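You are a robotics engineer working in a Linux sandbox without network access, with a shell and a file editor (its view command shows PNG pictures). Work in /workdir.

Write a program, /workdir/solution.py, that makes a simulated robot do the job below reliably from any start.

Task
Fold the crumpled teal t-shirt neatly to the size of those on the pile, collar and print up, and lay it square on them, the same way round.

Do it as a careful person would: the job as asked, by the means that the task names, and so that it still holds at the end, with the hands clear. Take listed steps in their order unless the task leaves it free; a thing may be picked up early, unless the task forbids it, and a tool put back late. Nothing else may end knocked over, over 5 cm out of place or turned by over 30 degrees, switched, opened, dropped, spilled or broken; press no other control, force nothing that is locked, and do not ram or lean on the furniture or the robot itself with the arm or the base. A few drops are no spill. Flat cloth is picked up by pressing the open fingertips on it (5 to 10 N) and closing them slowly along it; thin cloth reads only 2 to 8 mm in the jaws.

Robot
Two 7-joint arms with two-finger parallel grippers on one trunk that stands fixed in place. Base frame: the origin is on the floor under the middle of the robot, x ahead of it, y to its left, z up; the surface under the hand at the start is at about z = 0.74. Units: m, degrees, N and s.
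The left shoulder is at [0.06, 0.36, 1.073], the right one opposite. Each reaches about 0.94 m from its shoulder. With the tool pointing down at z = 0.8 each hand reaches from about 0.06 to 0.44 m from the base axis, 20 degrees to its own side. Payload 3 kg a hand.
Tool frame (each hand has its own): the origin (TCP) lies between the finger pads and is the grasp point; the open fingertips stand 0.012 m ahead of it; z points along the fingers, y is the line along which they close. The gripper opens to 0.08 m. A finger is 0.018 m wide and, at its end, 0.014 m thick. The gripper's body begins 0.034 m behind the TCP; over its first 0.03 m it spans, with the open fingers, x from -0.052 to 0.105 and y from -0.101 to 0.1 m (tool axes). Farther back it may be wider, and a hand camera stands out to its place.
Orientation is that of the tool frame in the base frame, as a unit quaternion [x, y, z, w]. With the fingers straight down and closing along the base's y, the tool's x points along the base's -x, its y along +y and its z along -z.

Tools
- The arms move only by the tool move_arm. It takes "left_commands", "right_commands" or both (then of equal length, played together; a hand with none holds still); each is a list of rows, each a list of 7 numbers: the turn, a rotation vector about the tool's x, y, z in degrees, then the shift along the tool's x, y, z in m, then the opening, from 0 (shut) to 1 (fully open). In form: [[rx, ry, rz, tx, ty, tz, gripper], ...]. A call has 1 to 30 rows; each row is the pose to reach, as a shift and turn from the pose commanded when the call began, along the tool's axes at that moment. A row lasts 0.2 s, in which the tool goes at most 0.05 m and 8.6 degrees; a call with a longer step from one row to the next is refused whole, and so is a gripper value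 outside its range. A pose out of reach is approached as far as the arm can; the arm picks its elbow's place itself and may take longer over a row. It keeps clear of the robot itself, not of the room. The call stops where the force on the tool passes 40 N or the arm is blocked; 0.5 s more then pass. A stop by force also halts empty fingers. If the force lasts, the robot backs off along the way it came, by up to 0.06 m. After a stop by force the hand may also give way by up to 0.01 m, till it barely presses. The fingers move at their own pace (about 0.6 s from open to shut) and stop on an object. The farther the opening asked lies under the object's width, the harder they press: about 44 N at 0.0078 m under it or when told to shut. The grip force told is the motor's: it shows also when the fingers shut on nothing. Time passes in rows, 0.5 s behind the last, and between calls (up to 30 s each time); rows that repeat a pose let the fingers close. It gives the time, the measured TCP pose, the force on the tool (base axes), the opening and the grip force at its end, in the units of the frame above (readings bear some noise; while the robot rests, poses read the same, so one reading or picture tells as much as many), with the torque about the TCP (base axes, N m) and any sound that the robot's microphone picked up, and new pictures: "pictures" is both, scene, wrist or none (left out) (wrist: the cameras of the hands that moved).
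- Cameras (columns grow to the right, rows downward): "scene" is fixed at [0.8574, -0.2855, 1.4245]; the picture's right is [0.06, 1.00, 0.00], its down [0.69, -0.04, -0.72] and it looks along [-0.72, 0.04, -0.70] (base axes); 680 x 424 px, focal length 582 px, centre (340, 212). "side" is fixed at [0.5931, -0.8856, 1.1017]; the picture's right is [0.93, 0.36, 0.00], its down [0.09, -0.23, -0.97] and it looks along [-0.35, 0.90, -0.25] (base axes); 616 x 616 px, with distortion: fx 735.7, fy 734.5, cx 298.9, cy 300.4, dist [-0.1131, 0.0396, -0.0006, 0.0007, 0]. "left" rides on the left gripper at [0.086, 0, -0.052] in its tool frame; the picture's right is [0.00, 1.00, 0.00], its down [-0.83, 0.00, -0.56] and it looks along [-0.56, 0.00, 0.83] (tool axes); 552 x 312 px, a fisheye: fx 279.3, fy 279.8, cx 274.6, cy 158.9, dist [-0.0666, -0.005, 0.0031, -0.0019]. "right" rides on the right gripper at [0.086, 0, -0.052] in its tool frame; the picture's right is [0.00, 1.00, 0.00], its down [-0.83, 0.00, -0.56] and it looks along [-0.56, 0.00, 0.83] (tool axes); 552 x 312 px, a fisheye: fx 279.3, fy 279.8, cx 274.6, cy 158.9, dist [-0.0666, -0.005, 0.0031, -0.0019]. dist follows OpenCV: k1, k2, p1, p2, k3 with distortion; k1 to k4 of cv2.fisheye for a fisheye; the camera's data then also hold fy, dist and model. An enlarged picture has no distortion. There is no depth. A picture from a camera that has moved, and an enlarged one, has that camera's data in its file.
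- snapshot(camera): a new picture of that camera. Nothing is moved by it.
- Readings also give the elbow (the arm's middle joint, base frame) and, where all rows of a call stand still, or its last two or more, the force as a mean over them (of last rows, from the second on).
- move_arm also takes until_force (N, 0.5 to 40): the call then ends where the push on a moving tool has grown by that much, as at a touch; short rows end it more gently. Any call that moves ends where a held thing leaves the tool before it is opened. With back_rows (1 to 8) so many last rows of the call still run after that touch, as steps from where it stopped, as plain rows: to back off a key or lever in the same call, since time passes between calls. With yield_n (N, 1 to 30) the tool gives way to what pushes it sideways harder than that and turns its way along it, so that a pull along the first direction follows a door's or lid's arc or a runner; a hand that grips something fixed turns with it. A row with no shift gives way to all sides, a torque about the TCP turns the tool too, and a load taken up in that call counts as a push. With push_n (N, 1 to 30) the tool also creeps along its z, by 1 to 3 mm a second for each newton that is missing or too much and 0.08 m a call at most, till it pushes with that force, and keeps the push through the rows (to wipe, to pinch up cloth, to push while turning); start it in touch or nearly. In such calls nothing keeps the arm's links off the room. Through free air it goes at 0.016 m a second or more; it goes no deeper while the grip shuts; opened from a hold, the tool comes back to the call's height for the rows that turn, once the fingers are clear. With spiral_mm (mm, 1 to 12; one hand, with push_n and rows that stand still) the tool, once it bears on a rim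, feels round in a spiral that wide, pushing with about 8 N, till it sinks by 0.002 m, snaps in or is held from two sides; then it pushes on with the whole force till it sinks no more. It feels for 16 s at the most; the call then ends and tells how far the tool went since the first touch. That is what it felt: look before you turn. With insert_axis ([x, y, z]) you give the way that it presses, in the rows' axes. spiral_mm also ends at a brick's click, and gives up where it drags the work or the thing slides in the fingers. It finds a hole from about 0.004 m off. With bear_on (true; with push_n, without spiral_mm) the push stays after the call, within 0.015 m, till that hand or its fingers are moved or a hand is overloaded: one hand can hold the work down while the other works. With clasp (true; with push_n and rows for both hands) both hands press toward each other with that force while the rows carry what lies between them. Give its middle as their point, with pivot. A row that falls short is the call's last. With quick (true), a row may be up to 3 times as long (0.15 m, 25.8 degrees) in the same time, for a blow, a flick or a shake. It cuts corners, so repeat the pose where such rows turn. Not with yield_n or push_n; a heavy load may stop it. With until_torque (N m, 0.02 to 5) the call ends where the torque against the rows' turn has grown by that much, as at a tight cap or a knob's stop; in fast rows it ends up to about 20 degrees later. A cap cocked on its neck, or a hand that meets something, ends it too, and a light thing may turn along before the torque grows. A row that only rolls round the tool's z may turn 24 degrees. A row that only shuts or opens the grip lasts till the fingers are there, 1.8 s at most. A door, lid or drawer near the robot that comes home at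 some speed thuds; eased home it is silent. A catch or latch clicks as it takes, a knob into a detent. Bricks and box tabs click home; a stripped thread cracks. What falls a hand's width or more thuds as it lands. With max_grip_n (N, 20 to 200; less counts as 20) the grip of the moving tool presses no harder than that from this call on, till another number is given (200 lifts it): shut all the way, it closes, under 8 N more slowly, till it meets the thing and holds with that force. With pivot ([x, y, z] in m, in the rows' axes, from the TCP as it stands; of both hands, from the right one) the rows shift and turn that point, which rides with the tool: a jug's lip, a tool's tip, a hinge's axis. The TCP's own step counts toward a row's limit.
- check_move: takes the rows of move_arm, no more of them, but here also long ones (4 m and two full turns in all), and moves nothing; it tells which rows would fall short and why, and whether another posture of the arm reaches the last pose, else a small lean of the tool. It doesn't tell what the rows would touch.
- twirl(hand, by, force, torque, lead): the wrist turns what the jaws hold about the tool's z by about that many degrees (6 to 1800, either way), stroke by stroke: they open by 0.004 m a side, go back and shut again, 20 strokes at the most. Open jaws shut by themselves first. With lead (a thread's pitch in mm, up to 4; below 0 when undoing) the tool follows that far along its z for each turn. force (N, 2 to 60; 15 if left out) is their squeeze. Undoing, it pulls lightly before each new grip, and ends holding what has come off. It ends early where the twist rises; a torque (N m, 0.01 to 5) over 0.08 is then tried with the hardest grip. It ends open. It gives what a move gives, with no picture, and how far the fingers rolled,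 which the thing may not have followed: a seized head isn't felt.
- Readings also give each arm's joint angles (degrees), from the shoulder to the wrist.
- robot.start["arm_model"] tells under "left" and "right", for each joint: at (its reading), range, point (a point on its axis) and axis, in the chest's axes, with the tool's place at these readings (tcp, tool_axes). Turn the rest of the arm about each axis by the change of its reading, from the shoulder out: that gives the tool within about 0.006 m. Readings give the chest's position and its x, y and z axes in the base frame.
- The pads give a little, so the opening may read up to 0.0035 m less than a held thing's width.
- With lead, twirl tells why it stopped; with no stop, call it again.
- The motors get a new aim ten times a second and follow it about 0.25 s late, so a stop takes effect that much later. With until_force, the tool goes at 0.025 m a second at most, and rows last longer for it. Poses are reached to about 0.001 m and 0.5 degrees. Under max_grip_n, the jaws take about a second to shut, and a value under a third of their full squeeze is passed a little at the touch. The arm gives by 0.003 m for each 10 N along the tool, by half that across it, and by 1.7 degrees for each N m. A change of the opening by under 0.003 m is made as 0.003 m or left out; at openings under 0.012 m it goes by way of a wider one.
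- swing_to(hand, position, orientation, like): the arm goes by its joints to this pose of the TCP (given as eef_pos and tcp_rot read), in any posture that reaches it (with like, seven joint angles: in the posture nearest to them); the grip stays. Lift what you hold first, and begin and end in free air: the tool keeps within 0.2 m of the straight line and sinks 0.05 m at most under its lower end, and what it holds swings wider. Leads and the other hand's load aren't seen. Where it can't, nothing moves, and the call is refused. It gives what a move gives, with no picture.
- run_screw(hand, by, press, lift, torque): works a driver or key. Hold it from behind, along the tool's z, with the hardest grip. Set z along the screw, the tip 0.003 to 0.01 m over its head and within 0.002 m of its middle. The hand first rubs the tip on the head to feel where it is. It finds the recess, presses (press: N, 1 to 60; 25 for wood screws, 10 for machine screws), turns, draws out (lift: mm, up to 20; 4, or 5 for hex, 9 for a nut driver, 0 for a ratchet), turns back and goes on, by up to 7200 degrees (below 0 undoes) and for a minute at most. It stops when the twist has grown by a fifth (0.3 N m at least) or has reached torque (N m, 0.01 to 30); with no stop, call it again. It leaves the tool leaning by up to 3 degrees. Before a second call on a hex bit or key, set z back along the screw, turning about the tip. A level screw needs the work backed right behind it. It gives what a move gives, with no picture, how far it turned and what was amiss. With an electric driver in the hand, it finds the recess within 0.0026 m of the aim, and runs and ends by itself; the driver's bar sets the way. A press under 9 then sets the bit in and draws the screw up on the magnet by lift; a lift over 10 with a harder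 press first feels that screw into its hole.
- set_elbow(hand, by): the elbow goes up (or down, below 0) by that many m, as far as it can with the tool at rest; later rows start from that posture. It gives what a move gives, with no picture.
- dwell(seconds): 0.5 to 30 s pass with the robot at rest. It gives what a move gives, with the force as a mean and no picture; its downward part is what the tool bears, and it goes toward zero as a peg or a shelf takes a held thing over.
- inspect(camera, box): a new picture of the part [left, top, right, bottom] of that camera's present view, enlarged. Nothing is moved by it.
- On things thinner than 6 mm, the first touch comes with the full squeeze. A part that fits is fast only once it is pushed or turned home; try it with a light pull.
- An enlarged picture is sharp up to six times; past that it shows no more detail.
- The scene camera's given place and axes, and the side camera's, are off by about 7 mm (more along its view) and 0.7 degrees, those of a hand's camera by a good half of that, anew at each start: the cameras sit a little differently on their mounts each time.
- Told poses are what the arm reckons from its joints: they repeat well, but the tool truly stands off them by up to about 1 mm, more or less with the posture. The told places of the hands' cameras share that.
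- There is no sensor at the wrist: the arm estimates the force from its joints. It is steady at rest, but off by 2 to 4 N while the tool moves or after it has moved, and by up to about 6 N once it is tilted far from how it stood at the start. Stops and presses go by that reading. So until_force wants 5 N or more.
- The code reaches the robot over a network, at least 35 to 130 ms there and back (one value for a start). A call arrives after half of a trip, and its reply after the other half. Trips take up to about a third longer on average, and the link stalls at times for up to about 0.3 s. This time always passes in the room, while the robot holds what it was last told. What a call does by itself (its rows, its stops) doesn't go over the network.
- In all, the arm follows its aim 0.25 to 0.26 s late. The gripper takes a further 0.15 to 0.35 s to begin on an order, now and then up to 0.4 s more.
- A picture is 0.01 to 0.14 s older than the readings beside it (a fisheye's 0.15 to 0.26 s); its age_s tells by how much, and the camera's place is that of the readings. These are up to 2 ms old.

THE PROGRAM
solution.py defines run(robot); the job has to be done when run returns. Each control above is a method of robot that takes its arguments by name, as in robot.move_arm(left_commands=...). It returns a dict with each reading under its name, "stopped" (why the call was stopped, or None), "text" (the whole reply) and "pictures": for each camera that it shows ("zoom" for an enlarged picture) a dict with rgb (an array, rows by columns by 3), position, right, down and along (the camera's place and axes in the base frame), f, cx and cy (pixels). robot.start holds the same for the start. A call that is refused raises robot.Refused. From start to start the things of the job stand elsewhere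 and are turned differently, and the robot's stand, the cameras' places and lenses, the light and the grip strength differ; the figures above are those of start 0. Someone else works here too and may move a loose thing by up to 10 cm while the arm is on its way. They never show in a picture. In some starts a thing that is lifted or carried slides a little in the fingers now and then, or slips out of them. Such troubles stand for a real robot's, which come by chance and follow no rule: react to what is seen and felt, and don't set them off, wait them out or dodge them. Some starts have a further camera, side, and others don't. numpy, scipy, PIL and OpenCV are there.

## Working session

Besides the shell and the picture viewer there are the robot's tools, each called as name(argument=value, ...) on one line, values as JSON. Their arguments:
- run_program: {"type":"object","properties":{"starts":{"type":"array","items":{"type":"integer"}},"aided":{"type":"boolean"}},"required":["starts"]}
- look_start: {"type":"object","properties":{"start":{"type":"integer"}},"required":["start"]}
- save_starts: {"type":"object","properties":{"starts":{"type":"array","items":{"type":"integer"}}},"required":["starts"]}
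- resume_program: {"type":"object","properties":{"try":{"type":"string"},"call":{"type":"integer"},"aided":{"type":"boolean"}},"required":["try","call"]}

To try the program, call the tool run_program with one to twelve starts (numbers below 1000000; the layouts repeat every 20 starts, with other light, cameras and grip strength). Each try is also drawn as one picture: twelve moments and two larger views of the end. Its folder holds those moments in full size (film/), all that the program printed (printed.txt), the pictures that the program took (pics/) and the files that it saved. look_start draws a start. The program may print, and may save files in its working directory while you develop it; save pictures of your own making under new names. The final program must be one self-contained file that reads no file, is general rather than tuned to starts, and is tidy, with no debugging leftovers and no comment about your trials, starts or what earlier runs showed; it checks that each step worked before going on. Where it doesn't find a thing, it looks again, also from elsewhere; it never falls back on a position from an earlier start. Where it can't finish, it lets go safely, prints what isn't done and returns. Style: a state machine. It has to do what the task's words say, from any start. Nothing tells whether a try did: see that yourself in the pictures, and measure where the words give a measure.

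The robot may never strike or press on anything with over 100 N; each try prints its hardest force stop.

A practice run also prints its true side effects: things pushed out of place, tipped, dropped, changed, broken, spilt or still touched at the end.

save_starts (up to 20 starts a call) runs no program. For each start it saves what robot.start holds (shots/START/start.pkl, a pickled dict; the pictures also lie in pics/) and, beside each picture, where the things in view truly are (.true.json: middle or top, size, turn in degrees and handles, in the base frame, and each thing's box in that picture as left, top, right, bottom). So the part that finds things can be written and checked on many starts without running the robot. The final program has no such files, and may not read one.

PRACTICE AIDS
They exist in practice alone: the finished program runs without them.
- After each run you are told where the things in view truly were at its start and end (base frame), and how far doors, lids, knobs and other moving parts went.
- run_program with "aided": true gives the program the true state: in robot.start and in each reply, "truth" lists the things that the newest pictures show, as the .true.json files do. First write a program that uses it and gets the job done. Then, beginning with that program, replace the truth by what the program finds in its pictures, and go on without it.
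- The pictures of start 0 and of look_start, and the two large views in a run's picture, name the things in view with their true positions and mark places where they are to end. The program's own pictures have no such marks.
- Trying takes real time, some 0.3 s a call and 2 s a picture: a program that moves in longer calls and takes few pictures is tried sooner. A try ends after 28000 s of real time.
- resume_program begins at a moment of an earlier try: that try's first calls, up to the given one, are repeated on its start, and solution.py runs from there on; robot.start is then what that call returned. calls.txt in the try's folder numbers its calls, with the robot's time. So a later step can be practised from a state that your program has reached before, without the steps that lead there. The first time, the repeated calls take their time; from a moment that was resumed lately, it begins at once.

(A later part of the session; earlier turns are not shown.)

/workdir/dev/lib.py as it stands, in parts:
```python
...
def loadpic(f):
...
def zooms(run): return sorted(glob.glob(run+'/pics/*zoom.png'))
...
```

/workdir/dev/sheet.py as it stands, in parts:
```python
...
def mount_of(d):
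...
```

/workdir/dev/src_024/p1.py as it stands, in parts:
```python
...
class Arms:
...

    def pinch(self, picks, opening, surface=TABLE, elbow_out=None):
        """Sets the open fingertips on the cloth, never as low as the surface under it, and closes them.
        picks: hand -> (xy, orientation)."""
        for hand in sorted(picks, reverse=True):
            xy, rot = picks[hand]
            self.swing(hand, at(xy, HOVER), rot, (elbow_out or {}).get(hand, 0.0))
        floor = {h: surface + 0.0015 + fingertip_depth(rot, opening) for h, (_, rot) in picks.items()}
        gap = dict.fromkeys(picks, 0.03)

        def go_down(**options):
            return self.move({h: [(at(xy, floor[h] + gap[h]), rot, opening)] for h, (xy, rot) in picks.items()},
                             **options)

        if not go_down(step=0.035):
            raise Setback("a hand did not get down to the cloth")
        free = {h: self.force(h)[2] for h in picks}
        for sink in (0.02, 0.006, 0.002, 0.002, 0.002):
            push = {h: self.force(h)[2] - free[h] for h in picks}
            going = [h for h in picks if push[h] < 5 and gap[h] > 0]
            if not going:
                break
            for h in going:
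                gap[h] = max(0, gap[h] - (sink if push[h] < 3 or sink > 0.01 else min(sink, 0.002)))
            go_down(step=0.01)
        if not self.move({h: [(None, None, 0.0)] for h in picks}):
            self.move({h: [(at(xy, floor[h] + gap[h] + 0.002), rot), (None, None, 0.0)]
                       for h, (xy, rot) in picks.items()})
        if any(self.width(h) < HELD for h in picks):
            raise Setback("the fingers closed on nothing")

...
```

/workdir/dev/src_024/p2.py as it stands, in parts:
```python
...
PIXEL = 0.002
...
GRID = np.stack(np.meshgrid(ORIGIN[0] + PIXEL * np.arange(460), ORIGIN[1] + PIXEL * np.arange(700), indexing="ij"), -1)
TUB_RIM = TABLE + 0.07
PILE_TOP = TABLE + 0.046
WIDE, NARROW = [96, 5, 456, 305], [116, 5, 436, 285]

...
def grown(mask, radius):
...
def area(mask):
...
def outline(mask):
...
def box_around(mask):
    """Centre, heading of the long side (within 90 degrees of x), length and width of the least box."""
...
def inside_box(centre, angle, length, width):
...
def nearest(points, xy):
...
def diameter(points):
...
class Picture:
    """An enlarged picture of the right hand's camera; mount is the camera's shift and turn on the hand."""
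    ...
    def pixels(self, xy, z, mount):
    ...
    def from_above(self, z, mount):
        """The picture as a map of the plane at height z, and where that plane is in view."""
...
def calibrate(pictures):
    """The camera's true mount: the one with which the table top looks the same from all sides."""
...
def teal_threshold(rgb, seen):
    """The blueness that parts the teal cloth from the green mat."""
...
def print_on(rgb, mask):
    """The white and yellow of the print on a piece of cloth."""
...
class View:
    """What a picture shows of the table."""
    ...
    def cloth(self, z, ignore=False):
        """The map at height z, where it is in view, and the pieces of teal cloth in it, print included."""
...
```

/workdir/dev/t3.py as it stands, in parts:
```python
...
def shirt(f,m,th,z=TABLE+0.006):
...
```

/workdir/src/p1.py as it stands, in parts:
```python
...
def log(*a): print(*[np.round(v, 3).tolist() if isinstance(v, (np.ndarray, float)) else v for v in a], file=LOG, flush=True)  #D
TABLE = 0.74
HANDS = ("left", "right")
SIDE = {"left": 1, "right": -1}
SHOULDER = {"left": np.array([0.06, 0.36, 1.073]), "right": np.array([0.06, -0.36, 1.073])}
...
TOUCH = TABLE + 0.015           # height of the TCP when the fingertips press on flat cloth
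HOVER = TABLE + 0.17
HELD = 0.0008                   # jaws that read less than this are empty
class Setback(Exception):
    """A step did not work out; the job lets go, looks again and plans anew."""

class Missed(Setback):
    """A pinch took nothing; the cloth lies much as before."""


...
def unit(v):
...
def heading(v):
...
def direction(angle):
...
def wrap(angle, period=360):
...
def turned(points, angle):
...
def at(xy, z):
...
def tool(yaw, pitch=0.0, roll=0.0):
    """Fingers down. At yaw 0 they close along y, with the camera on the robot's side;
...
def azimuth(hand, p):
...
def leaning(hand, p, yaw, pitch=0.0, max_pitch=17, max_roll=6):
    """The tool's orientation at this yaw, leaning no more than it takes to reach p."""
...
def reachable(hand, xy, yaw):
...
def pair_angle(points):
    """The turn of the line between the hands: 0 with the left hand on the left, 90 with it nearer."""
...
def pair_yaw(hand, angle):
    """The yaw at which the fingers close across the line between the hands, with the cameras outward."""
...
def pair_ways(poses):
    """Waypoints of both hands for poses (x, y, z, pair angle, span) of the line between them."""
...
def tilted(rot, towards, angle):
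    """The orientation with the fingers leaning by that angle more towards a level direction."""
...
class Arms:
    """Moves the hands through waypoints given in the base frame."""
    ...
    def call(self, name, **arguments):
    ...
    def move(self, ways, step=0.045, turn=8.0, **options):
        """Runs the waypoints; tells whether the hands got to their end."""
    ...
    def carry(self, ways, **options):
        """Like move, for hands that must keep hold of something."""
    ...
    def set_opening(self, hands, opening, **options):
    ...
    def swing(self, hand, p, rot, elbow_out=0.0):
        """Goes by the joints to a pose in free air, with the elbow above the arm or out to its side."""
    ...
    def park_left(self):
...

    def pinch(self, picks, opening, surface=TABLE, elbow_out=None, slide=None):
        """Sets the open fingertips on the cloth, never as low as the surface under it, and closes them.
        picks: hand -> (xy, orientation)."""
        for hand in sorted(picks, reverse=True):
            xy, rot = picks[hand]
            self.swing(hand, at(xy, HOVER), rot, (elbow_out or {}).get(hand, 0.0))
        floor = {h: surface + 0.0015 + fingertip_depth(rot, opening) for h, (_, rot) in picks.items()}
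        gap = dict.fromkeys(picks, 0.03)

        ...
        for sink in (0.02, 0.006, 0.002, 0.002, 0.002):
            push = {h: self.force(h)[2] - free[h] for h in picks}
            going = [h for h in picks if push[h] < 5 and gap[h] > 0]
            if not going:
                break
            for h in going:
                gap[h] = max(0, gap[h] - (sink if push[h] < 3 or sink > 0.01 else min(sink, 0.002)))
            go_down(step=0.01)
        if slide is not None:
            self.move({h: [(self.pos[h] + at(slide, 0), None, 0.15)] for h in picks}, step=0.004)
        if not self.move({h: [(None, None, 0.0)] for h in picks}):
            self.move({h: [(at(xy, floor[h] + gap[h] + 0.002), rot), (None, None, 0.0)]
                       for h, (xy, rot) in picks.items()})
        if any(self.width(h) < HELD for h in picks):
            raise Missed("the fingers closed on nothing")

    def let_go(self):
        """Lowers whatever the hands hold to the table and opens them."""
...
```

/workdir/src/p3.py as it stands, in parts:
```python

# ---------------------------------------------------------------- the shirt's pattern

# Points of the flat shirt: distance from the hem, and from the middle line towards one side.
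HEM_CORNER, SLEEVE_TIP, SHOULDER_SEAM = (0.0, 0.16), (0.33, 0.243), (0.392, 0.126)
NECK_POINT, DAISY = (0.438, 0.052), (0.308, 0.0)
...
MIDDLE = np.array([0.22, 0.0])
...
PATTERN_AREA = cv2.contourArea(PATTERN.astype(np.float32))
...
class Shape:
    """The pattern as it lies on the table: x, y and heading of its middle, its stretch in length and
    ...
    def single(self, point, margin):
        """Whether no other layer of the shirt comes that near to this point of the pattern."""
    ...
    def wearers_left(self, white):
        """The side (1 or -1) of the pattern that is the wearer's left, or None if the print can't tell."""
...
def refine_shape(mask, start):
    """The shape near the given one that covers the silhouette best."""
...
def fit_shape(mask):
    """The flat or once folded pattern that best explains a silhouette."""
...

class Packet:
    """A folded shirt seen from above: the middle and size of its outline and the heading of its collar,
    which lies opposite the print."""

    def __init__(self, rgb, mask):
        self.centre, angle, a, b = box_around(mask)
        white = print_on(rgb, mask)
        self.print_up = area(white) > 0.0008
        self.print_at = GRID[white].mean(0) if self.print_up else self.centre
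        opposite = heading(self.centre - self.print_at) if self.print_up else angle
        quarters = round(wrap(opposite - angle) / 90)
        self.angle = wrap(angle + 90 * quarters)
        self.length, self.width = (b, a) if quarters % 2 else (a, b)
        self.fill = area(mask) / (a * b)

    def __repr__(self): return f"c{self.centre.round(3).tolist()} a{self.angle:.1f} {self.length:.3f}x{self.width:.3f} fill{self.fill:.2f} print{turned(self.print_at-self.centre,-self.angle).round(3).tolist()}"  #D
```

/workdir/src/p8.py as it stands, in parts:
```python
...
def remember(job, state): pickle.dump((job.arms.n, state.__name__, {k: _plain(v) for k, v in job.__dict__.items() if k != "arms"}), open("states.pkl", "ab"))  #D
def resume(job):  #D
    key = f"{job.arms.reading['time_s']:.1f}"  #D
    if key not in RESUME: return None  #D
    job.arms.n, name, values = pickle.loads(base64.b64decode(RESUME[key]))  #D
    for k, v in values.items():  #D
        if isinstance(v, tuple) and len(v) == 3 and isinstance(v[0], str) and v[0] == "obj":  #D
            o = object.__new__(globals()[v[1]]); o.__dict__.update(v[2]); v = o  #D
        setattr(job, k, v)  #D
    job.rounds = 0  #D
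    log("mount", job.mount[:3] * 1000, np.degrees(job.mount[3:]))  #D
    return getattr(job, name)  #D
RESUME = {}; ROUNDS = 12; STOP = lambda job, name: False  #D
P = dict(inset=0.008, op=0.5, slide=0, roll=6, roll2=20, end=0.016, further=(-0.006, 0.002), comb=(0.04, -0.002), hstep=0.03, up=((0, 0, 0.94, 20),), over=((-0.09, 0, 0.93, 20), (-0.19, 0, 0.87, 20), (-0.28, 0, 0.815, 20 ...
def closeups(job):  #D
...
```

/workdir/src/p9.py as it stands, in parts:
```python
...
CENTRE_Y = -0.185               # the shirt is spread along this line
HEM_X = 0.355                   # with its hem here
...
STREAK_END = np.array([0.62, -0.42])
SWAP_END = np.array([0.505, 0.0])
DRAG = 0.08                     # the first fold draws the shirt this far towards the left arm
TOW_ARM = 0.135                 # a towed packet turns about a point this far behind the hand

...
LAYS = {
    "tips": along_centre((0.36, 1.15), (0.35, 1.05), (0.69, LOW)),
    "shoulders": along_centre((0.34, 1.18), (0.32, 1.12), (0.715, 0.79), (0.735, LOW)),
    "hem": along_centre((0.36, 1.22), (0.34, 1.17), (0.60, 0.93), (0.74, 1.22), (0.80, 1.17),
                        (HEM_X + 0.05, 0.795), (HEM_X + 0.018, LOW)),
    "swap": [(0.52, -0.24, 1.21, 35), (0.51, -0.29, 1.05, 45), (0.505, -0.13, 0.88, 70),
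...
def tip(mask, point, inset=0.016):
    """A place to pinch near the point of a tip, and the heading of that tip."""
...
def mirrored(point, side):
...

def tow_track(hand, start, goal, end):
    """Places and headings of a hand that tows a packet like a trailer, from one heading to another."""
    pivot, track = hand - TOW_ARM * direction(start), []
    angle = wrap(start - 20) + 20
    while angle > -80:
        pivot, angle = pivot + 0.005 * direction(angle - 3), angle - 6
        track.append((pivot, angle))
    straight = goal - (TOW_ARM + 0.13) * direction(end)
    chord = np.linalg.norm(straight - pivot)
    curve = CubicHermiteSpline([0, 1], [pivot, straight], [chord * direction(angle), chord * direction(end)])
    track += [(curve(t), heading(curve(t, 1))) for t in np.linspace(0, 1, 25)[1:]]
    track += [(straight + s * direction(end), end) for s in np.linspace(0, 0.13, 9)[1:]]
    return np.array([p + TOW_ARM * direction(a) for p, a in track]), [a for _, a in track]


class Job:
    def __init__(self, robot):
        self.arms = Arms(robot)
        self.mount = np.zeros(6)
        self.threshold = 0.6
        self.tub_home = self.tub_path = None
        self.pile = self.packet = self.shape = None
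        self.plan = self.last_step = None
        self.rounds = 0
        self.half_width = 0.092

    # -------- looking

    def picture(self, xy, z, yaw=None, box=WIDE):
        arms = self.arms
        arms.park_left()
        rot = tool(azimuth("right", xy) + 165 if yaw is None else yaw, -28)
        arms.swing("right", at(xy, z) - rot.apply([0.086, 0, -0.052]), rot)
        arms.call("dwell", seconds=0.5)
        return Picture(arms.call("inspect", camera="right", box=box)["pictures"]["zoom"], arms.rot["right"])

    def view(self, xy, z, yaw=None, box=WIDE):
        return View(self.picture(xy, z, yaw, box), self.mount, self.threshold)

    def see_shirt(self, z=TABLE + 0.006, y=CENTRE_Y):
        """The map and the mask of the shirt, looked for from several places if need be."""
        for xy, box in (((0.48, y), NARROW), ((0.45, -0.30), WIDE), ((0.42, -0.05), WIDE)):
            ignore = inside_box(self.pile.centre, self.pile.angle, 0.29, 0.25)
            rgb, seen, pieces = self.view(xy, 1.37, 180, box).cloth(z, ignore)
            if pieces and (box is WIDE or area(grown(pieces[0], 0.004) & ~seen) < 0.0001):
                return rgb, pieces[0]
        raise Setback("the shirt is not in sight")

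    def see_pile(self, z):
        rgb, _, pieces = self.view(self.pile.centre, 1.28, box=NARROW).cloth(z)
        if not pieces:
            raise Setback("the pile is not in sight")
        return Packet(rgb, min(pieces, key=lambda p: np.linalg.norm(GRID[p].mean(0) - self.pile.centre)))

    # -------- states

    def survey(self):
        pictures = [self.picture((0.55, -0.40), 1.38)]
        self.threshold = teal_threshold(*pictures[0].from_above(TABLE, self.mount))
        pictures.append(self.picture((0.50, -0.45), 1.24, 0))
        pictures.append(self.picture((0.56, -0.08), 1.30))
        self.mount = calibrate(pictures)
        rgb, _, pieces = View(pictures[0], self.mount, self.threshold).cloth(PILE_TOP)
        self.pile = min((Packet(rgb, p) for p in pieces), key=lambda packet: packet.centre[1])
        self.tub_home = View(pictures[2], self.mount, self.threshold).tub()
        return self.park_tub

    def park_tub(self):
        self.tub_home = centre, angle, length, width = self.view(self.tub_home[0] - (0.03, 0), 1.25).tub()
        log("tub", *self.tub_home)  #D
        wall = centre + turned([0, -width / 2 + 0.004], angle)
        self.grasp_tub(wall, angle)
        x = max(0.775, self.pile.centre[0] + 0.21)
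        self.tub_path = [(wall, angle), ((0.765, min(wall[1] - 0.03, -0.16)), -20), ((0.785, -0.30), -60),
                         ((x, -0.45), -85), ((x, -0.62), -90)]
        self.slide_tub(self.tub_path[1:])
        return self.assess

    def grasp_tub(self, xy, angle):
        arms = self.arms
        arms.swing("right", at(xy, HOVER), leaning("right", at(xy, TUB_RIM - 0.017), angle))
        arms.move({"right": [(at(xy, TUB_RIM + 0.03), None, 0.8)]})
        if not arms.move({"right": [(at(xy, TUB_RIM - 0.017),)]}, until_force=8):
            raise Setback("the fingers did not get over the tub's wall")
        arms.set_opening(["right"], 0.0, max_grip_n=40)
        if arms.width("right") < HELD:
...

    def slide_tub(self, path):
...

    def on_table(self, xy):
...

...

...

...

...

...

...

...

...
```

View /workdir/dev/t.png

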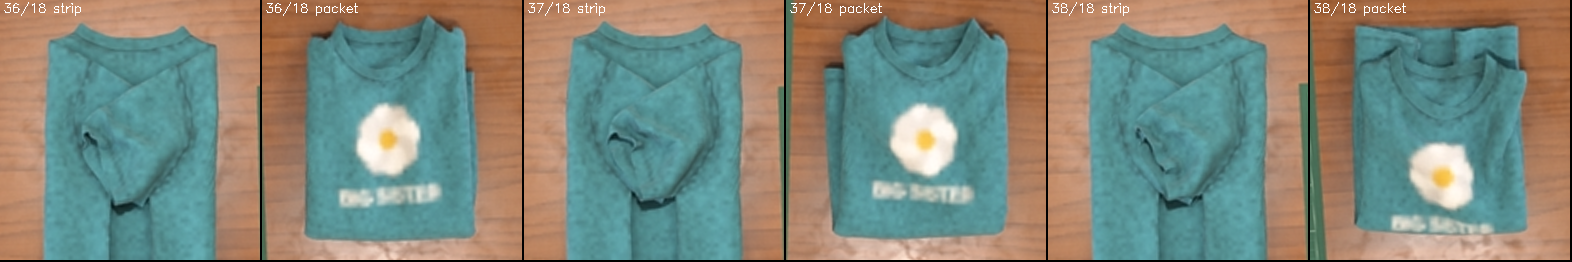

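```bash
cd /workdir; cp -r src dev/src_038; python3 - <<'E'
p=open('/workdir/src/p2.py').read()
p=p.replace("PILE_TOP = TABLE + 0.046\n","PILE_TOP = TABLE + 0.048\n")
p=p.replace('''

# ---------------------------------------------------------------- the shirt's pattern
''','''

def relief(views, places, levels):
    """The height of the cloth over a square of places: the level at which two views of it agree best."""
    def smooth(field):
        return cv2.GaussianBlur(field, (0, 0), 5)

    greys = [view.picture.data["rgb"].astype(np.float32).mean(-1) for view in views]
    scores = []
    for z in levels:
        grains = []
        for view, grey in zip(views, greys):
            uv = view.picture.pixels(places, z, view.mount).astype(np.float32)
            patch = np.log(cv2.remap(cv2.GaussianBlur(grey, (0, 0), 1.2), uv[..., 0], uv[..., 1], cv2.INTER_LINEAR) + 8)
            grains.append(np.tanh(40 * (patch - cv2.GaussianBlur(patch, (0, 0), 3))))
        a, b = grains
        scores.append(smooth(a * b) / np.sqrt(smooth(a * a) * smooth(b * b) + 1e-9))
    return ndimage.median_filter(levels[np.argmax(scores, 0)], 7)


# ---------------------------------------------------------------- the shirt's pattern
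''')
open('/workdir/src/p2.py','w').write(p)

p=open('/workdir/src/p3.py').read()
p=p[:p.index("\n\nclass Packet")]+'''

class Packet:
    """A folded shirt seen from above: the middle and size of its outline and the heading of its collar,
    which lies opposite the print."""

    def __init__(self, mask, white):
        self.centre, angle, a, b = box_around(mask)
        self.edge = outline(mask)
        self.print_up = area(white) > 0.0015
        self.print_at = GRID[white].mean(0) if self.print_up else self.centre
        opposite = heading(self.centre - self.print_at) if self.print_up else angle
        quarters = round(wrap(opposite - angle) / 90)
        self.angle = wrap(angle + 90 * quarters)
        self.size = np.array((b, a) if quarters % 2 else (a, b))
        self.fill = area(mask) / (a * b)
        self.top = self.peak = None
        self.white = area(white)  #D

    def local(self, xy):
        """Places in the packet's own axes: towards the collar, and to the left of that."""
        return turned(xy - self.centre, -self.angle)

    def measure_height(self, views, levels):
        steps = np.arange(-0.12, 0.12, PIXEL)
        local = np.stack(np.meshgrid(steps, steps, indexing="ij"), -1)
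        heights = relief(views, self.centre + turned(local, self.angle), levels)
        self.top, self.peak = np.percentile(heights[np.all(abs(local) < self.size / 2 - 0.028, -1)], (50, 97))

    def __repr__(self): return f"c{self.centre.round(3).tolist()} a{self.angle:.1f} {self.size[0]:.3f}x{self.size[1]:.3f} fill{self.fill:.2f} print{self.local(self.print_at).round(3).tolist()} w{1e4*self.white:.0f} h{self.top or 0:.3f},{self.peak or 0:.3f}"  #D
'''
open('/workdir/src/p3.py','w').write(p)

p=open('/workdir/src/p1.py').read()
p=p.replace(", elbow_out=None, slide=None):",", elbow_out=None):").replace('''        if slide is not None:
            self.move({h: [(self.pos[h] + at(slide, 0), None, 0.15)] for h in picks}, step=0.004)
''','')
open('/workdir/src/p1.py','w').write(p)

p=open('/workdir/src/p9.py').read()
head=p[:p.index("class Job:")]
head=head.replace("TOW_ARM = 0.135 ","MAX_STEPS = 60\nTOW_ARM = 0.135 ")
body='''class Job:
    def __init__(self, robot):
        self.arms = Arms(robot)
        self.mount, self.threshold = np.zeros(6), 0.6
        self.pile = self.size = None            # the pile's top shirt, and the length and width to fold to
        self.tub_path = self.tub_at = None      # places and turns of the tub's wall from home to parked
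        self.shape = self.plan = None           # the shirt as last seen, and what to pinch next
        self.history = ["start"]                # what has been done with the shirt
        self.misses = 0                         # pinches in a row that took nothing
        self.rejects = 0                        # folds that were undone for not being neat
        self.undone = {"shirt": "the shirt does not lie neatly folded on the pile"}

    # -------- looking

    def picture(self, xy, z, yaw=None, box=WIDE):
        arms = self.arms
        arms.park_left()
        rot = tool(azimuth("right", xy) + 165 if yaw is None else yaw, -28)
        arms.swing("right", at(xy, z) - rot.apply([0.086, 0, -0.052]), rot)
        arms.call("dwell", seconds=0.5)
        return Picture(arms.call("inspect", camera="right", box=box)["pictures"]["zoom"], arms.rot["right"])

    def view(self, xy, z, yaw=None, box=WIDE):
        return View(self.picture(xy, z, yaw, box), self.mount, self.threshold)

    def see_shirt(self, z=TABLE + 0.006, y=CENTRE_Y):
        """The shirt on the table and the print on it, looked for from several places if need be."""
        ignore = inside_box(self.pile.centre, self.pile.angle, 0.29, 0.25)
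        for xy, box in (((0.48, y), NARROW), ((0.45, -0.35), WIDE), ((0.42, -0.05), WIDE)):
            rgb, seen, pieces = self.view(xy, 1.37, 180, box).cloth(z, ignore)
            if pieces and (box is WIDE or area(grown(pieces[0], 0.004) & ~seen) < 0.0001):
                return pieces[0], print_on(rgb, pieces[0])
        raise OutOfSight("the shirt is not in sight on the table")

    def see_packet(self, xy, angle, z):
        """The folded cloth near xy, with its top at about z, seen from above each of its sides."""
        views, masks, whites = [], [], []
        for side in (1, -1):
            place = xy + 0.08 * side * direction(angle + 90)
            views.append(self.view(place - (0.02, 0), 1.27, azimuth("right", xy) + 165, NARROW))
            rgb, _, pieces = views[-1].cloth(z - 0.01)
            if not pieces:
                raise Setback("no folded shirt is in sight")
            masks.append(min(pieces, key=lambda piece: np.linalg.norm(GRID[piece].mean(0) - xy)))
            whites.append(print_on(rgb, masks[-1]))
        if area(masks[0] & masks[1]) < 0.008:
            raise Setback("two views of the folded shirt disagree")
        packet = Packet(masks[0] & masks[1], whites[0] | whites[1])
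        packet.measure_height(views, np.arange(z - 0.05, z + 0.05, 0.002))
        return packet

    def see_tub(self):
        for xy in (self.tub_at, (0.58, -0.08), (0.68, -0.30), (0.75, -0.58)):
            tub = self.view(np.minimum(np.subtract(xy, (0.03, 0)), (0.76, 0.1)), 1.24).tub()
            if tub:
                return tub
        raise Setback("the tub is not in sight")

    def allowed(self, tolerance):
        """A tolerance, eased a little with every fold that had to be undone."""
        return tolerance * min(1.35, 1 + 0.12 * self.rejects)

    def require(self, neat, what):
        if not neat:
            self.rejects += 1
            raise Setback(f"{what} is not neat")

    # -------- states: finding the things and making room

    def survey(self):
        """Learns the camera's mount and the cloth's colour, and finds the pile and the tub."""
        pictures = [self.picture((0.55, -0.40), 1.38), self.picture((0.50, -0.45), 1.24, 0),
                    self.picture((0.56, -0.08), 1.30)]
        self.threshold = teal_threshold(*pictures[0].from_above(TABLE, np.zeros(6)))
        self.mount = calibrate(pictures)
        views = [View(picture, self.mount, self.threshold) for picture in pictures]
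        piles = find_piles(views[0]) or find_piles(self.view((0.45, -0.70), 1.35))
        if not piles:
            raise Setback("the pile is not in sight")
        self.pile = self.see_packet(piles[0].centre, piles[0].angle, PILE_TOP)
        self.size = self.pile.size + 0.005
        log("pile0", self.pile)  #D
        tub = views[2].tub() or views[0].tub()
        if not tub:
            return self.assess
        self.tub_at = tub[0]
        return self.park_tub

    def slide_tub(self, tub, path):
        """Slides the tub by a wall along the rest of a path. Tells whether it stood at the end already."""
        arms = self.arms
        self.tub_at, seen_angle, _, width = tub
        angles = [angle + wrap(seen_angle - angle, 180) for _, angle in path]
        walls = [self.tub_at + turned([0, 0.004 - width / 2], angle) for angle in angles]
        k = int(np.argmin([np.linalg.norm(wall - xy) for wall, (xy, _) in zip(walls, path)]))
        if np.linalg.norm(walls[k] - path[-1][0]) < 0.025 and abs(angles[k] - path[-1][1]) < 12:
            return True
        grip = at(walls[k], TUB_RIM - 0.017)
        arms.swing("right", at(grip, HOVER), leaning("right", grip, angles[k]))
        arms.move({"right": [(at(grip, TUB_RIM + 0.03), None, 0.8)]})
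        if not arms.move({"right": [(grip,)]}, until_force=8):
            raise Setback("the fingers did not get over the tub's wall")
        arms.set_opening(["right"], 0.0, max_grip_n=40)
        if arms.width("right") < HELD:
            raise Setback("the fingers missed the tub's wall")
        self.undone["tub"] = "the tub is not back in its place"
        arms.carry({"right": [(at(xy, TUB_RIM - 0.016), tool(angle)) for xy, angle in path[k + 1:] or path[-1:]]},
                   step=0.03, turn=6)
        arms.set_opening(["right"], 0.6, max_grip_n=200)
        self.tub_at = path[-1][0] + turned([0, width / 2], path[-1][1])
        return False

    def park_tub(self):
        """Slides the tub to the far side of the pile, so that there is room to spread the shirt."""
        tub = centre, angle, _, width = self.see_tub()
        log("tub", *tub)  #D
        if "tub" not in self.undone:
            wall, x = centre + turned([0, 0.004 - width / 2], angle), max(0.775, self.pile.centre[0] + 0.21)
            self.tub_path = [(wall, angle), ((0.765, min(wall[1] - 0.03, -0.16)), -20), ((0.785, -0.30), -60),
                             ((x, -0.45), -85), ((x, -0.62), -90)]
        return self.assess if self.slide_tub(tub, self.tub_path) else self.park_tub

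    def return_tub(self):
        if "tub" in self.undone and not self.slide_tub(self.see_tub(), self.tub_path[::-1]):
            return self.return_tub
        self.undone.pop("tub", None)
        return None

    # -------- states: spreading the shirt

    def assess(self):
        """Chooses the next step that brings the shirt nearer to lying flat, back up, collar away."""
        try:
            mask, white = self.see_shirt()
        except OutOfSight:
            return self.check_pile
        edge = outline(mask)
        log("assess", area(mask) / PATTERN_AREA)  #D
        if self.history[-1] == "swap":
            if self.plan_lay(Shape([*SWAP_END - (0, MIDDLE[0]), -90, 1, 1]), edge, 1):
                return self.lay
        elif area(mask) > 0.55 * PATTERN_AREA:
            shape = fit_shape(mask)
            left = shape.wearers_left(white)
            log("shape", shape.values, shape.match, left)  #D
            if shape.flat and left == 1 and self.ready_to_fold(shape, edge):
                self.shape, self.plan = shape, edge
                return self.fold_left
            if shape.match > 0.885 and self.plan_lay(shape, edge, left):
                return self.lay
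        if self.history[-1] == "streak" and self.plan_tips(edge):
            return self.lay
        edge = edge[[can_streak(p) for p in edge]]
        if not len(edge):
            raise Setback("the shirt is out of reach")
        away_from = STREAK_END if self.history[-1] == "streak" else GRID[mask].mean(0)
        point = edge[np.argmax(np.linalg.norm(edge - away_from, axis=1))]
        self.plan = (*tip(mask, point, 0.016 + self.deeper()), TABLE)
        return self.streak

    def deeper(self):
        """How much farther in to pinch after pinches that took nothing."""
        return 0.006 * min(self.misses, 3)

    def ready_to_fold(self, shape, edge):
        tips = [shape.corner(edge, mirrored(SLEEVE_TIP, s), (0.2, s), 0)[0] for s in (1, -1)]
        log("ready", shape.place((0, 0)), np.linalg.norm(tips[0] - tips[1]))  #D
        eased = min(self.history.count("hem") - 1, 4) / 4
        return (abs(shape.angle) < 9 and np.all(abs(shape.place((0, 0)) - (HEM_X, CENTRE_Y)) < 0.04)
                and shape.match > 0.945 - 0.03 * eased and np.linalg.norm(tips[0] - tips[1]) > 0.44 - 0.05 * eased)

    def plan_tips(self, edge):
        """Finds the two ends of a shirt that is drawn out to its full length."""
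        a, b = sorted(diameter(edge), key=lambda p: -p[1])
        log("ends", a, b, np.linalg.norm(a - b))  #D
        inward = (0.016 + self.deeper()) * unit(b - a)
        points = {"left": a + inward, "right": b - inward}
        self.plan = "tips", points, np.linalg.norm(points["left"] - points["right"]) + 0.01
        return np.linalg.norm(a - b) > 0.44 and can_pinch(points)

    def plan_lay(self, shape, edge, left):
        """Finds a pair of corners that lie free and within reach. The back comes up with the collar away only
        if the left hand gets the wearer's left side; where it can't, the hem is put down for a swap of hands."""
        for kind, corner in (("hem", HEM_CORNER), ("shoulders", SHOULDER_SEAM)):
            sides = {side: mirrored(corner, side) for side in (1, -1)}
            if self.history[-2:] == [kind, kind] or not all(shape.single(p, 0.02) for p in sides.values()):
                continue
            if kind == "hem":
                rims = {s: shape.corner(edge, point, (-1, s), 0)[0] for s, point in sides.items()}
                inset = np.array([0.006 + self.deeper(), -0.014])
            else:
                rims = {s: nearest(edge, shape.place(point)) for s, point in sides.items()}
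                inset = np.array([-0.008 - self.deeper(), -0.004])
            places = {s: rims[s] + shape.place(p + mirrored(inset, s)) - shape.place(p) for s, p in sides.items()}
            span = 2 * (corner[1] + inset[1])
            span = np.clip(np.linalg.norm(places[1] - places[-1]), span - 0.02, span + 0.015) + 0.004
            for side in (left or 1, -(left or 1)):
                points = {"left": places[side], "right": places[-side]}
                if can_pinch(points):
                    self.plan = "swap" if kind == "hem" and left == -side else kind, points, span
                    return True
        return False

    def streak(self):
        """Lets the shirt hang from one tip and draws it out along the table."""
        arms = self.arms
        xy, out, surface = self.plan
        log("streak", xy, out)  #D
        yaw = azimuth("right", xy) + 45 + wrap(out - azimuth("right", xy) - 45, 180)
        arms.pinch({"right": (xy, leaning("right", at(xy, TOUCH), yaw))}, 0.6, surface)
        hang = np.array([0.36, 0.07, 1.29])
        clear = 1.22 if np.linalg.norm(xy - self.pile.centre) < 0.3 else 0
        arms.carry({"right": [(at(xy, max(clear, TABLE + 0.12)),),
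                              (at((xy + hang[:2]) / 2, max(clear, 1.10)), tool(90)), (hang, tool(118))]})
        arms.carry({"right": [(at(STREAK_END, TOUCH + 0.012),)]})
        arms.set_opening(["right"], 0.6)
        self.history.append("streak")
        return self.assess

    def lay(self):
        """Lets the shirt hang from both hands and draws it over the table as they come down."""
        arms = self.arms
        kind, points, span = self.plan
        log("lay", kind, points["left"], points["right"], span)  #D
        angle = pair_angle(points)
        middle, apart = (points["left"] + points["right"]) / 2, np.linalg.norm(points["left"] - points["right"])
        arms.pinch({h: (points[h], leaning(h, at(points[h], TOUCH), pair_yaw(h, angle))) for h in HANDS},
                   0.5 if kind == "shoulders" else 0.55)
        path = np.array([(*pose, span) for pose in LAYS[kind]])
        lifted = (*middle, TABLE + 0.1, angle, min(apart, span))
        arms.carry(pair_ways(np.linspace(lifted, path[0], 5)))
        for leg in np.split(path[1:], np.flatnonzero(path[1:, 2] > 1.2) + 1):
            arms.call("dwell", seconds=0.5)
            arms.carry(pair_ways(leg))
        arms.set_opening(HANDS, 0.35)
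        ahead = unit(path[-1, :2] - path[-2, :2])
        arms.move({h: [(arms.pos[h] + at(0.022 * ahead, 0.002),), (arms.pos[h] + at(0.03 * ahead, 0.05),)]
                   for h in HANDS})
        self.history.append(kind)
        return self.assess

    # -------- states: folding

    def fold_side(self, shape, edge, side, line, drag, rise):
        """Turns the left (1) or right (-1) side over a line that far from the middle, by its hem and sleeve.
        The open fingers then stroke the flap's edge flat."""
        arms = self.arms
        out = side * direction(shape.angle + 90)
        points = {"left": shape.corner(edge, mirrored(HEM_CORNER, side), (-1, side), 0.02)[0] + 0.008 * out,
                  "right": shape.corner(edge, mirrored(SLEEVE_TIP, side), (0.2, side), 0.016)[0]}
        points = {h: xy - self.deeper() * out for h, xy in points.items()}
        log("fold", side, points["left"], points["right"], line)  #D
        yaws = {"left": shape.angle, "right": shape.angle + 180}
        arms.pinch({h: (points[h], leaning(h, at(points[h], TOUCH), yaws[h])) for h in HANDS}, 0.5,
                   elbow_out={"right": 45})
        ways, strokes = {h: [] for h in HANDS}, {}
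        for h, stroke, lift in (("left", 0.02, 0.004), ("right", 0.04, -0.002)):
            radius = (points[h] - shape.centre) @ out - line - 0.017
            for f in np.linspace(0, 1, 13):
                p = at(points[h] + out * (drag - radius * (1 - np.cos(np.pi * f))),
                       TOUCH + 0.004 + f * rise + 0.75 * radius * np.sin(np.pi * f))
                ways[h].append((p, tilted(leaning(h, p, yaws[h]), out, 15 * f)))
            strokes[h] = [(p + at(-s * out, z),) for s, z in ((0.008, lift), (stroke, lift), (stroke + 0.015, 0.05))]
        arms.carry(ways, step=0.03)
        arms.set_opening(HANDS, 0.35)
        arms.move(strokes)
        self.history.append("fold")

    def fold_left(self):
        self.fold_side(self.shape, self.plan, 1, self.size[1] / 2, DRAG, 0.009)
        return self.fold_right

    def fold_right(self):
        mask, _ = self.see_shirt(y=CENTRE_Y + DRAG)
        left = self.shape.angle + 90
        shape = refine_shape(mask, [*self.shape.centre + DRAG * direction(left), *self.shape.values[2:],
                                    left, self.size[1] / 2])
        log("shape", shape.values, shape.match)  #D
        error = shape.values[6] - self.size[1] / 2
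        self.require(shape.match > 0.91 and abs(error) < self.allowed(0.018)
                     and abs(wrap(shape.values[5] - shape.angle - 90)) < self.allowed(6), "the first side")
        self.fold_side(shape, outline(mask), -1, self.size[1] / 2 - error / 2, 0.0, 0.016)
        return self.fold_half

    def fold_half(self):
        """Lifts the strip by its shoulders, which draws the hem to a known place, and lays them on the hem."""
        arms = self.arms
        mask, _ = self.see_shirt(TABLE + 0.01, CENTRE_Y + DRAG)
        centre, axis, length, width = box_around(mask)
        log("strip", centre, axis, length, width, area(mask) / (length * width))  #D
        self.require(abs(width - self.size[1]) < self.allowed(0.018) and length > 0.40 and abs(axis) < 15
                     and area(mask) > 0.88 * length * width, "the strip")
        local = turned(outline(mask) - centre, -axis)
        points = {}
        for h in HANDS:
            across = SIDE[h] * (width / 2 - 0.018)
            shoulder = local[abs(local[:, 1] - across) < 0.004, 0].max()
            points[h] = centre + turned([shoulder - 0.010 - self.deeper(), across], axis)
        log("half", points["left"], points["right"])  #D
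        arms.pinch({h: (xy, leaning(h, at(xy, TOUCH), pair_yaw(h, axis), 14)) for h, xy in points.items()}, 0.55)
        lift = 0.775 - points["left"][0]
        end = lift + 0.142 - 2 * (self.size[0] - self.deeper())

        def way(*steps):
            return {h: [(at(xy + ahead * direction(axis), z), tilted(tool(pair_yaw(h, axis), 14), direction(axis), tilt))
                        for ahead, z, tilt in steps] for h, xy in points.items()}

        arms.carry(way((0.3 * lift, 0.84, 14), (lift, 0.94, 20)))
        arms.carry(way((lift - 0.09, 0.93, 20), (end + 0.125, 0.87, 20), (end + 0.04, 0.815, 20), (end, 0.785, 20)),
                   step=0.03)
        arms.set_opening(HANDS, 0.35)
        arms.move(way((end - 0.027, 0.79, 20), (end - 0.052, 0.86, 10)))
        self.history.append("fold")
        return self.transfer

    # -------- states: onto the pile

    def transfer(self):
        """Tows the folded shirt by the middle of one side across the table and up onto the pile."""
        arms = self.arms
        pile = self.see_packet(self.pile.centre, self.pile.angle, PILE_TOP)
        if pile.print_up and np.all(abs(pile.size - self.pile.size) < 0.015):
            self.pile = pile
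        pile = self.pile
        rough = Packet(*self.see_shirt(TABLE + 0.018, CENTRE_Y + DRAG))
        packet = self.see_packet(rough.centre, rough.angle, TABLE + 0.033)
        log("pile", pile); log("packet", packet)  #D
        self.require(packet.print_up and packet.fill > 0.87 and np.all(abs(packet.size - self.size) < self.allowed(0.018))
                     and abs(packet.local(packet.print_at)[1]) < self.allowed(0.015), "the folded shirt")
        lead = -90 if abs(pile.angle) < 90 else 90
        start, end = packet.angle + lead, wrap(pile.angle + lead)
        xy = packet.centre + (packet.size[1] / 2 - 0.008 - self.deeper()) * direction(start)
        log("tow", xy, start, end)  #D
        arms.pinch({"right": (xy, tool(start + 90, 0, 6))}, 0.5)
        goal = pile.centre + (packet.size[1] / 2 - 0.016 - self.deeper()) * direction(end)
        places, headings = tow_track(xy, start, goal - 0.01 * direction(end), end)
        gone = np.cumsum(np.linalg.norm(np.diff(places, axis=0, prepend=[xy]), axis=1))
        heights = np.interp(gone[-1] - gone, (0, 0.06, 0.215, 0.30, 0.40, 0.5),
                            (PILE_TOP + 0.077, PILE_TOP + 0.087, PILE_TOP + 0.08, 0.82, 0.79, 0.778))
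        rolls = np.interp(gone, (0, 0.2), (6, 20))
        way = [(at(p, z), tool(a + 90, 0, roll)) for p, z, a, roll in zip(places, heights, headings, rolls)]
        arms.carry({"right": way + [(at(goal, PILE_TOP + 0.04),)]}, step=0.03)
        arms.set_opening(["right"], 0.6)
        self.history.append("tow")
        return self.check_pile

    def check_pile(self):
        """Accepts the shirt on the pile, or takes it off to begin anew."""
        pile = self.pile
        heap = self.see_packet(pile.centre, pile.angle, PILE_TOP + 0.03)
        log("placed", heap)  #D
        closeups(self)  #D
        beyond = abs(pile.local(heap.edge)).max(0) - pile.size / 2
        off = pile.local(heap.print_at) - pile.local(pile.print_at)
        log("beyond", beyond, off)  #D
        if P.get("accept") or (heap.print_up and np.all(beyond < self.allowed(0.02)) and np.all(abs(off) < self.allowed(0.022))):
            del self.undone["shirt"]
            return self.return_tub
        self.rejects += 1
        self.plan = heap.print_at, pile.angle, PILE_TOP + 0.003
        return self.streak

    # -------- the machine

    def after_setback(self, state, setback):
        """Lets go and names the state to go on with."""
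        self.arms.let_go()
        if isinstance(setback, Missed):
            self.misses += 1
            if state in (self.fold_right, self.fold_half, self.transfer) and self.misses < 4:
                return state
        if state in (self.survey, self.park_tub, self.return_tub):
            return state
        if not isinstance(setback, Missed) or self.misses >= 4:
            self.history.append("setback")
        return self.assess

    def run(self):
        state = self.survey
        state = resume(self) or state  #D
        for step in range(MAX_STEPS + 6):
            if step == MAX_STEPS:
                state = self.return_tub
            log("==", state.__name__); remember(self, state)  #D
            if STOP(self, state.__name__): break  #D
            done = len(self.history)
            try:
                state = state()
            except Setback as setback:
                log("SETBACK", str(setback))  #D
                state = self.after_setback(state, setback)
                if P.get('halt'): break  #D
            if len(self.history) > done:
                self.misses = 0
            if state is None:
                break
        self.arms.park_left()
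        print("Not done: " + "; ".join(self.undone.values()) if self.undone else "Done.")


def run(robot):
    try:  #D
        Job(robot).run()
    except Exception:  #D
        log(traceback.format_exc()); print("CRASH", traceback.format_exc()[-200:])  #D
'''
head=head.replace('''def tow_track(''','''def on_table(xy):
    return xy[0] > 0.30 and xy[1] < 0.075


def can_streak(xy):
    return on_table(xy) and 0.27 < np.linalg.norm(xy - SHOULDER["right"][:2]) < 0.79


def can_pinch(points):
    angle = pair_angle(points)
    return -105 < angle < 75 and all(
        on_table(points[h]) and reachable(h, points[h], pair_yaw(h, angle)) for h in HANDS)


def find_piles(view):
    """The pieces of cloth that look like a folded shirt with its print up, from right to left."""
    rgb, _, pieces = view.cloth(PILE_TOP)
    packets = [Packet(piece, print_on(rgb, piece)) for piece in pieces]
    return sorted((p for p in packets if p.print_up and p.fill > 0.85 and 0.14 < p.size.min() < p.size.max() < 0.3),
                  key=lambda packet: packet.centre[1])


def tow_track(''')
open('/workdir/src/p9.py','w').write(head+body)
p=open('/workdir/src/p1.py').read()
p=p.replace('''class Missed(Setback):''','''class OutOfSight(Setback):
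    """The shirt is nowhere on the table."""


class Missed(Setback):''')
open('/workdir/src/p1.py','w').write(p)
p=open('/workdir/src/p8.py').read()
import re
p=re.sub(r"P = dict\(.*","P = {}  #D",p).replace("    job.rounds = 0  #D\n","").replace("ROUNDS = 12; ","")
open('/workdir/src/p8.py','w').write(p)
E
cd dev; cat > t5.py <<'E'
from lib import *
import lib; lib.VERB=False
from sheet import mount_of
for d in sorted(glob.glob('/workdir/runs/02[14]_*')):
    P=loadpic(zooms(d)[0]); m=mount_of(d); v=View(P,m,teal_threshold(*P.from_above(TABLE,np.zeros(6))))
    r=find_piles(v); print(d[-7:],len(r),r[0] if r else None)
E
python3 t5.py | cut -c1-110 | awk 'NR%2==0 || $2!=1'
```

```text
start13 1 c[0.477, -0.813] a10.2 0.215x0.187 fill0.92 print[-0.04, -0.007] w63 h0.000,0.000
start15 1 c[0.464, -0.699] a-21.7 0.216x0.188 fill0.93 print[-0.029, -0.007] w57 h0.000,0.000
start17 1 c[0.458, -0.763] a6.6 0.216x0.187 fill0.93 print[-0.04, -0.007] w67 h0.000,0.000
start19 1 c[0.502, -0.868] a1.8 0.217x0.179 fill0.88 print[-0.034, -0.016] w59 h0.000,0.000
start12 1 c[0.442, -0.821] a6.1 0.219x0.191 fill0.92 print[-0.04, -0.008] w64 h0.000,0.000
start14 1 c[0.492, -0.78] a-11.9 0.210x0.187 fill0.93 print[-0.034, -0.008] w60 h0.000,0.000
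start18 1 c[0.461, -0.74] a-3.7 0.215x0.188 fill0.93 print[-0.037, -0.007] w62 h0.000,0.000
_start2 1 c[0.46, -0.668] a-0.8 0.214x0.182 fill0.95 print[-0.038, -0.004] w66 h0.000,0.000
_start6 1 c[0.593, -0.81] a-2.1 0.211x0.190 fill0.94 print[-0.034, -0.008] w67 h0.000,0.000
_start9 1 c[0.504, -0.726] a23.0 0.218x0.185 fill0.93 print[-0.04, -0.005] w64 h0.000,0.000
```

```bash
cd /workdir; ls; ls src dev; wc -l src/*.py; cat dev/mk.py
```

```text
dev
pics
runs
shots
solution.py
src
start0
dev:
all.py
base0.py
base1.py
e1.py
e2.py
e3.py
e4.py
fin.py
folds.py
last.sh
lg.sh
lib.py
m0.png
m1.png
m2.png
m3.png
mat.py
mk.py
mont.py
ov.py
pick.py
pio.py
sheet.py
src_024
src_038
summ.py
sv.py
t.png
t1.png
t1.py
t2.py
t3.py
t4.py
t5.py
tile.py
vis0.py

src:
p1.py
p2.py
p3.py
p8.py
p9.py
  290 src/p1.py
  213 src/p2.py
  175 src/p3.py
   23 src/p8.py
  483 src/p9.py
 1184 total
# mk.py [run:start:call ...] [-- python lines]: builds solution.py with resume states
from lib import *
import re, base64, pickle
from sheet import mount_of
args=sys.argv[1:]; extra=[]
if '--' in args: extra=args[args.index('--')+1:]; args=args[:args.index('--')]
R={}
for a in args:
    run,s,call=map(int,a.split(':')[:3]); d=rundir(run,s); L=open(d+'/log.txt').read()
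    t=re.search(r'\[%d\] (\w+) \S+ t=([\d.]+)'%call,L)
    if os.path.exists(d+'/states.pkl'):
        f=open(d+'/states.pkl','rb'); st=[]
        while True:
            try: st.append(pickle.load(f))
            except EOFError: break
        _,name,vals=[x for x in st if x[0]<=call][-1]
    else:
        m=mount_of(d); P=loadpic(zooms(d)[0]); thr=teal_threshold(*P.from_above(TABLE,np.zeros(6)))
        rgb,_,pieces=View(P,m,thr).cloth(PILE_TOP); pile=min((Packet(rgb,p) for p in pieces),key=lambda p:p.centre[1])
        g=re.search(r'^tub (\[.*?\]) (\S+) (\S+) (\S+)',L,re.M); c=np.array(eval(g[1])); an,le,wi=map(float,g.groups()[1:])
        wall=c+turned([0,-wi/2+0.004],an); x=max(0.775,pile.centre[0]+0.21)
        vals=dict(mount=m,threshold=thr,pile=('obj','Packet',pile.__dict__),hem_x=float(re.search(r'hem_x (\S+)',L)[1]),tub_home=(c,an,le,wi),
          tub_path=[(wall,an),((0.765,min(wall[1]-0.03,-0.16)),-20),((0.785,-0.30),-60),((x,-0.45),-85),((x,-0.62),-90)]); name='assess'
    if len(a.split(':'))>3: name=a.split(':')[3]
    key=f'{float(t[2]):.1f}'; assert key not in R,key
    R[key]=base64.b64encode(pickle.dumps((call,name,vals),protocol=4)).decode(); print(a,t[1],key,name)
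src=''.join(open(f).read() for f in sorted(glob.glob('/workdir/src/p*.py')))
open('/workdir/solution.py','w').write(src+f'RESUME = {R!r}  #D\n'+''.join(l+'  #D\n' for l in extra))
```

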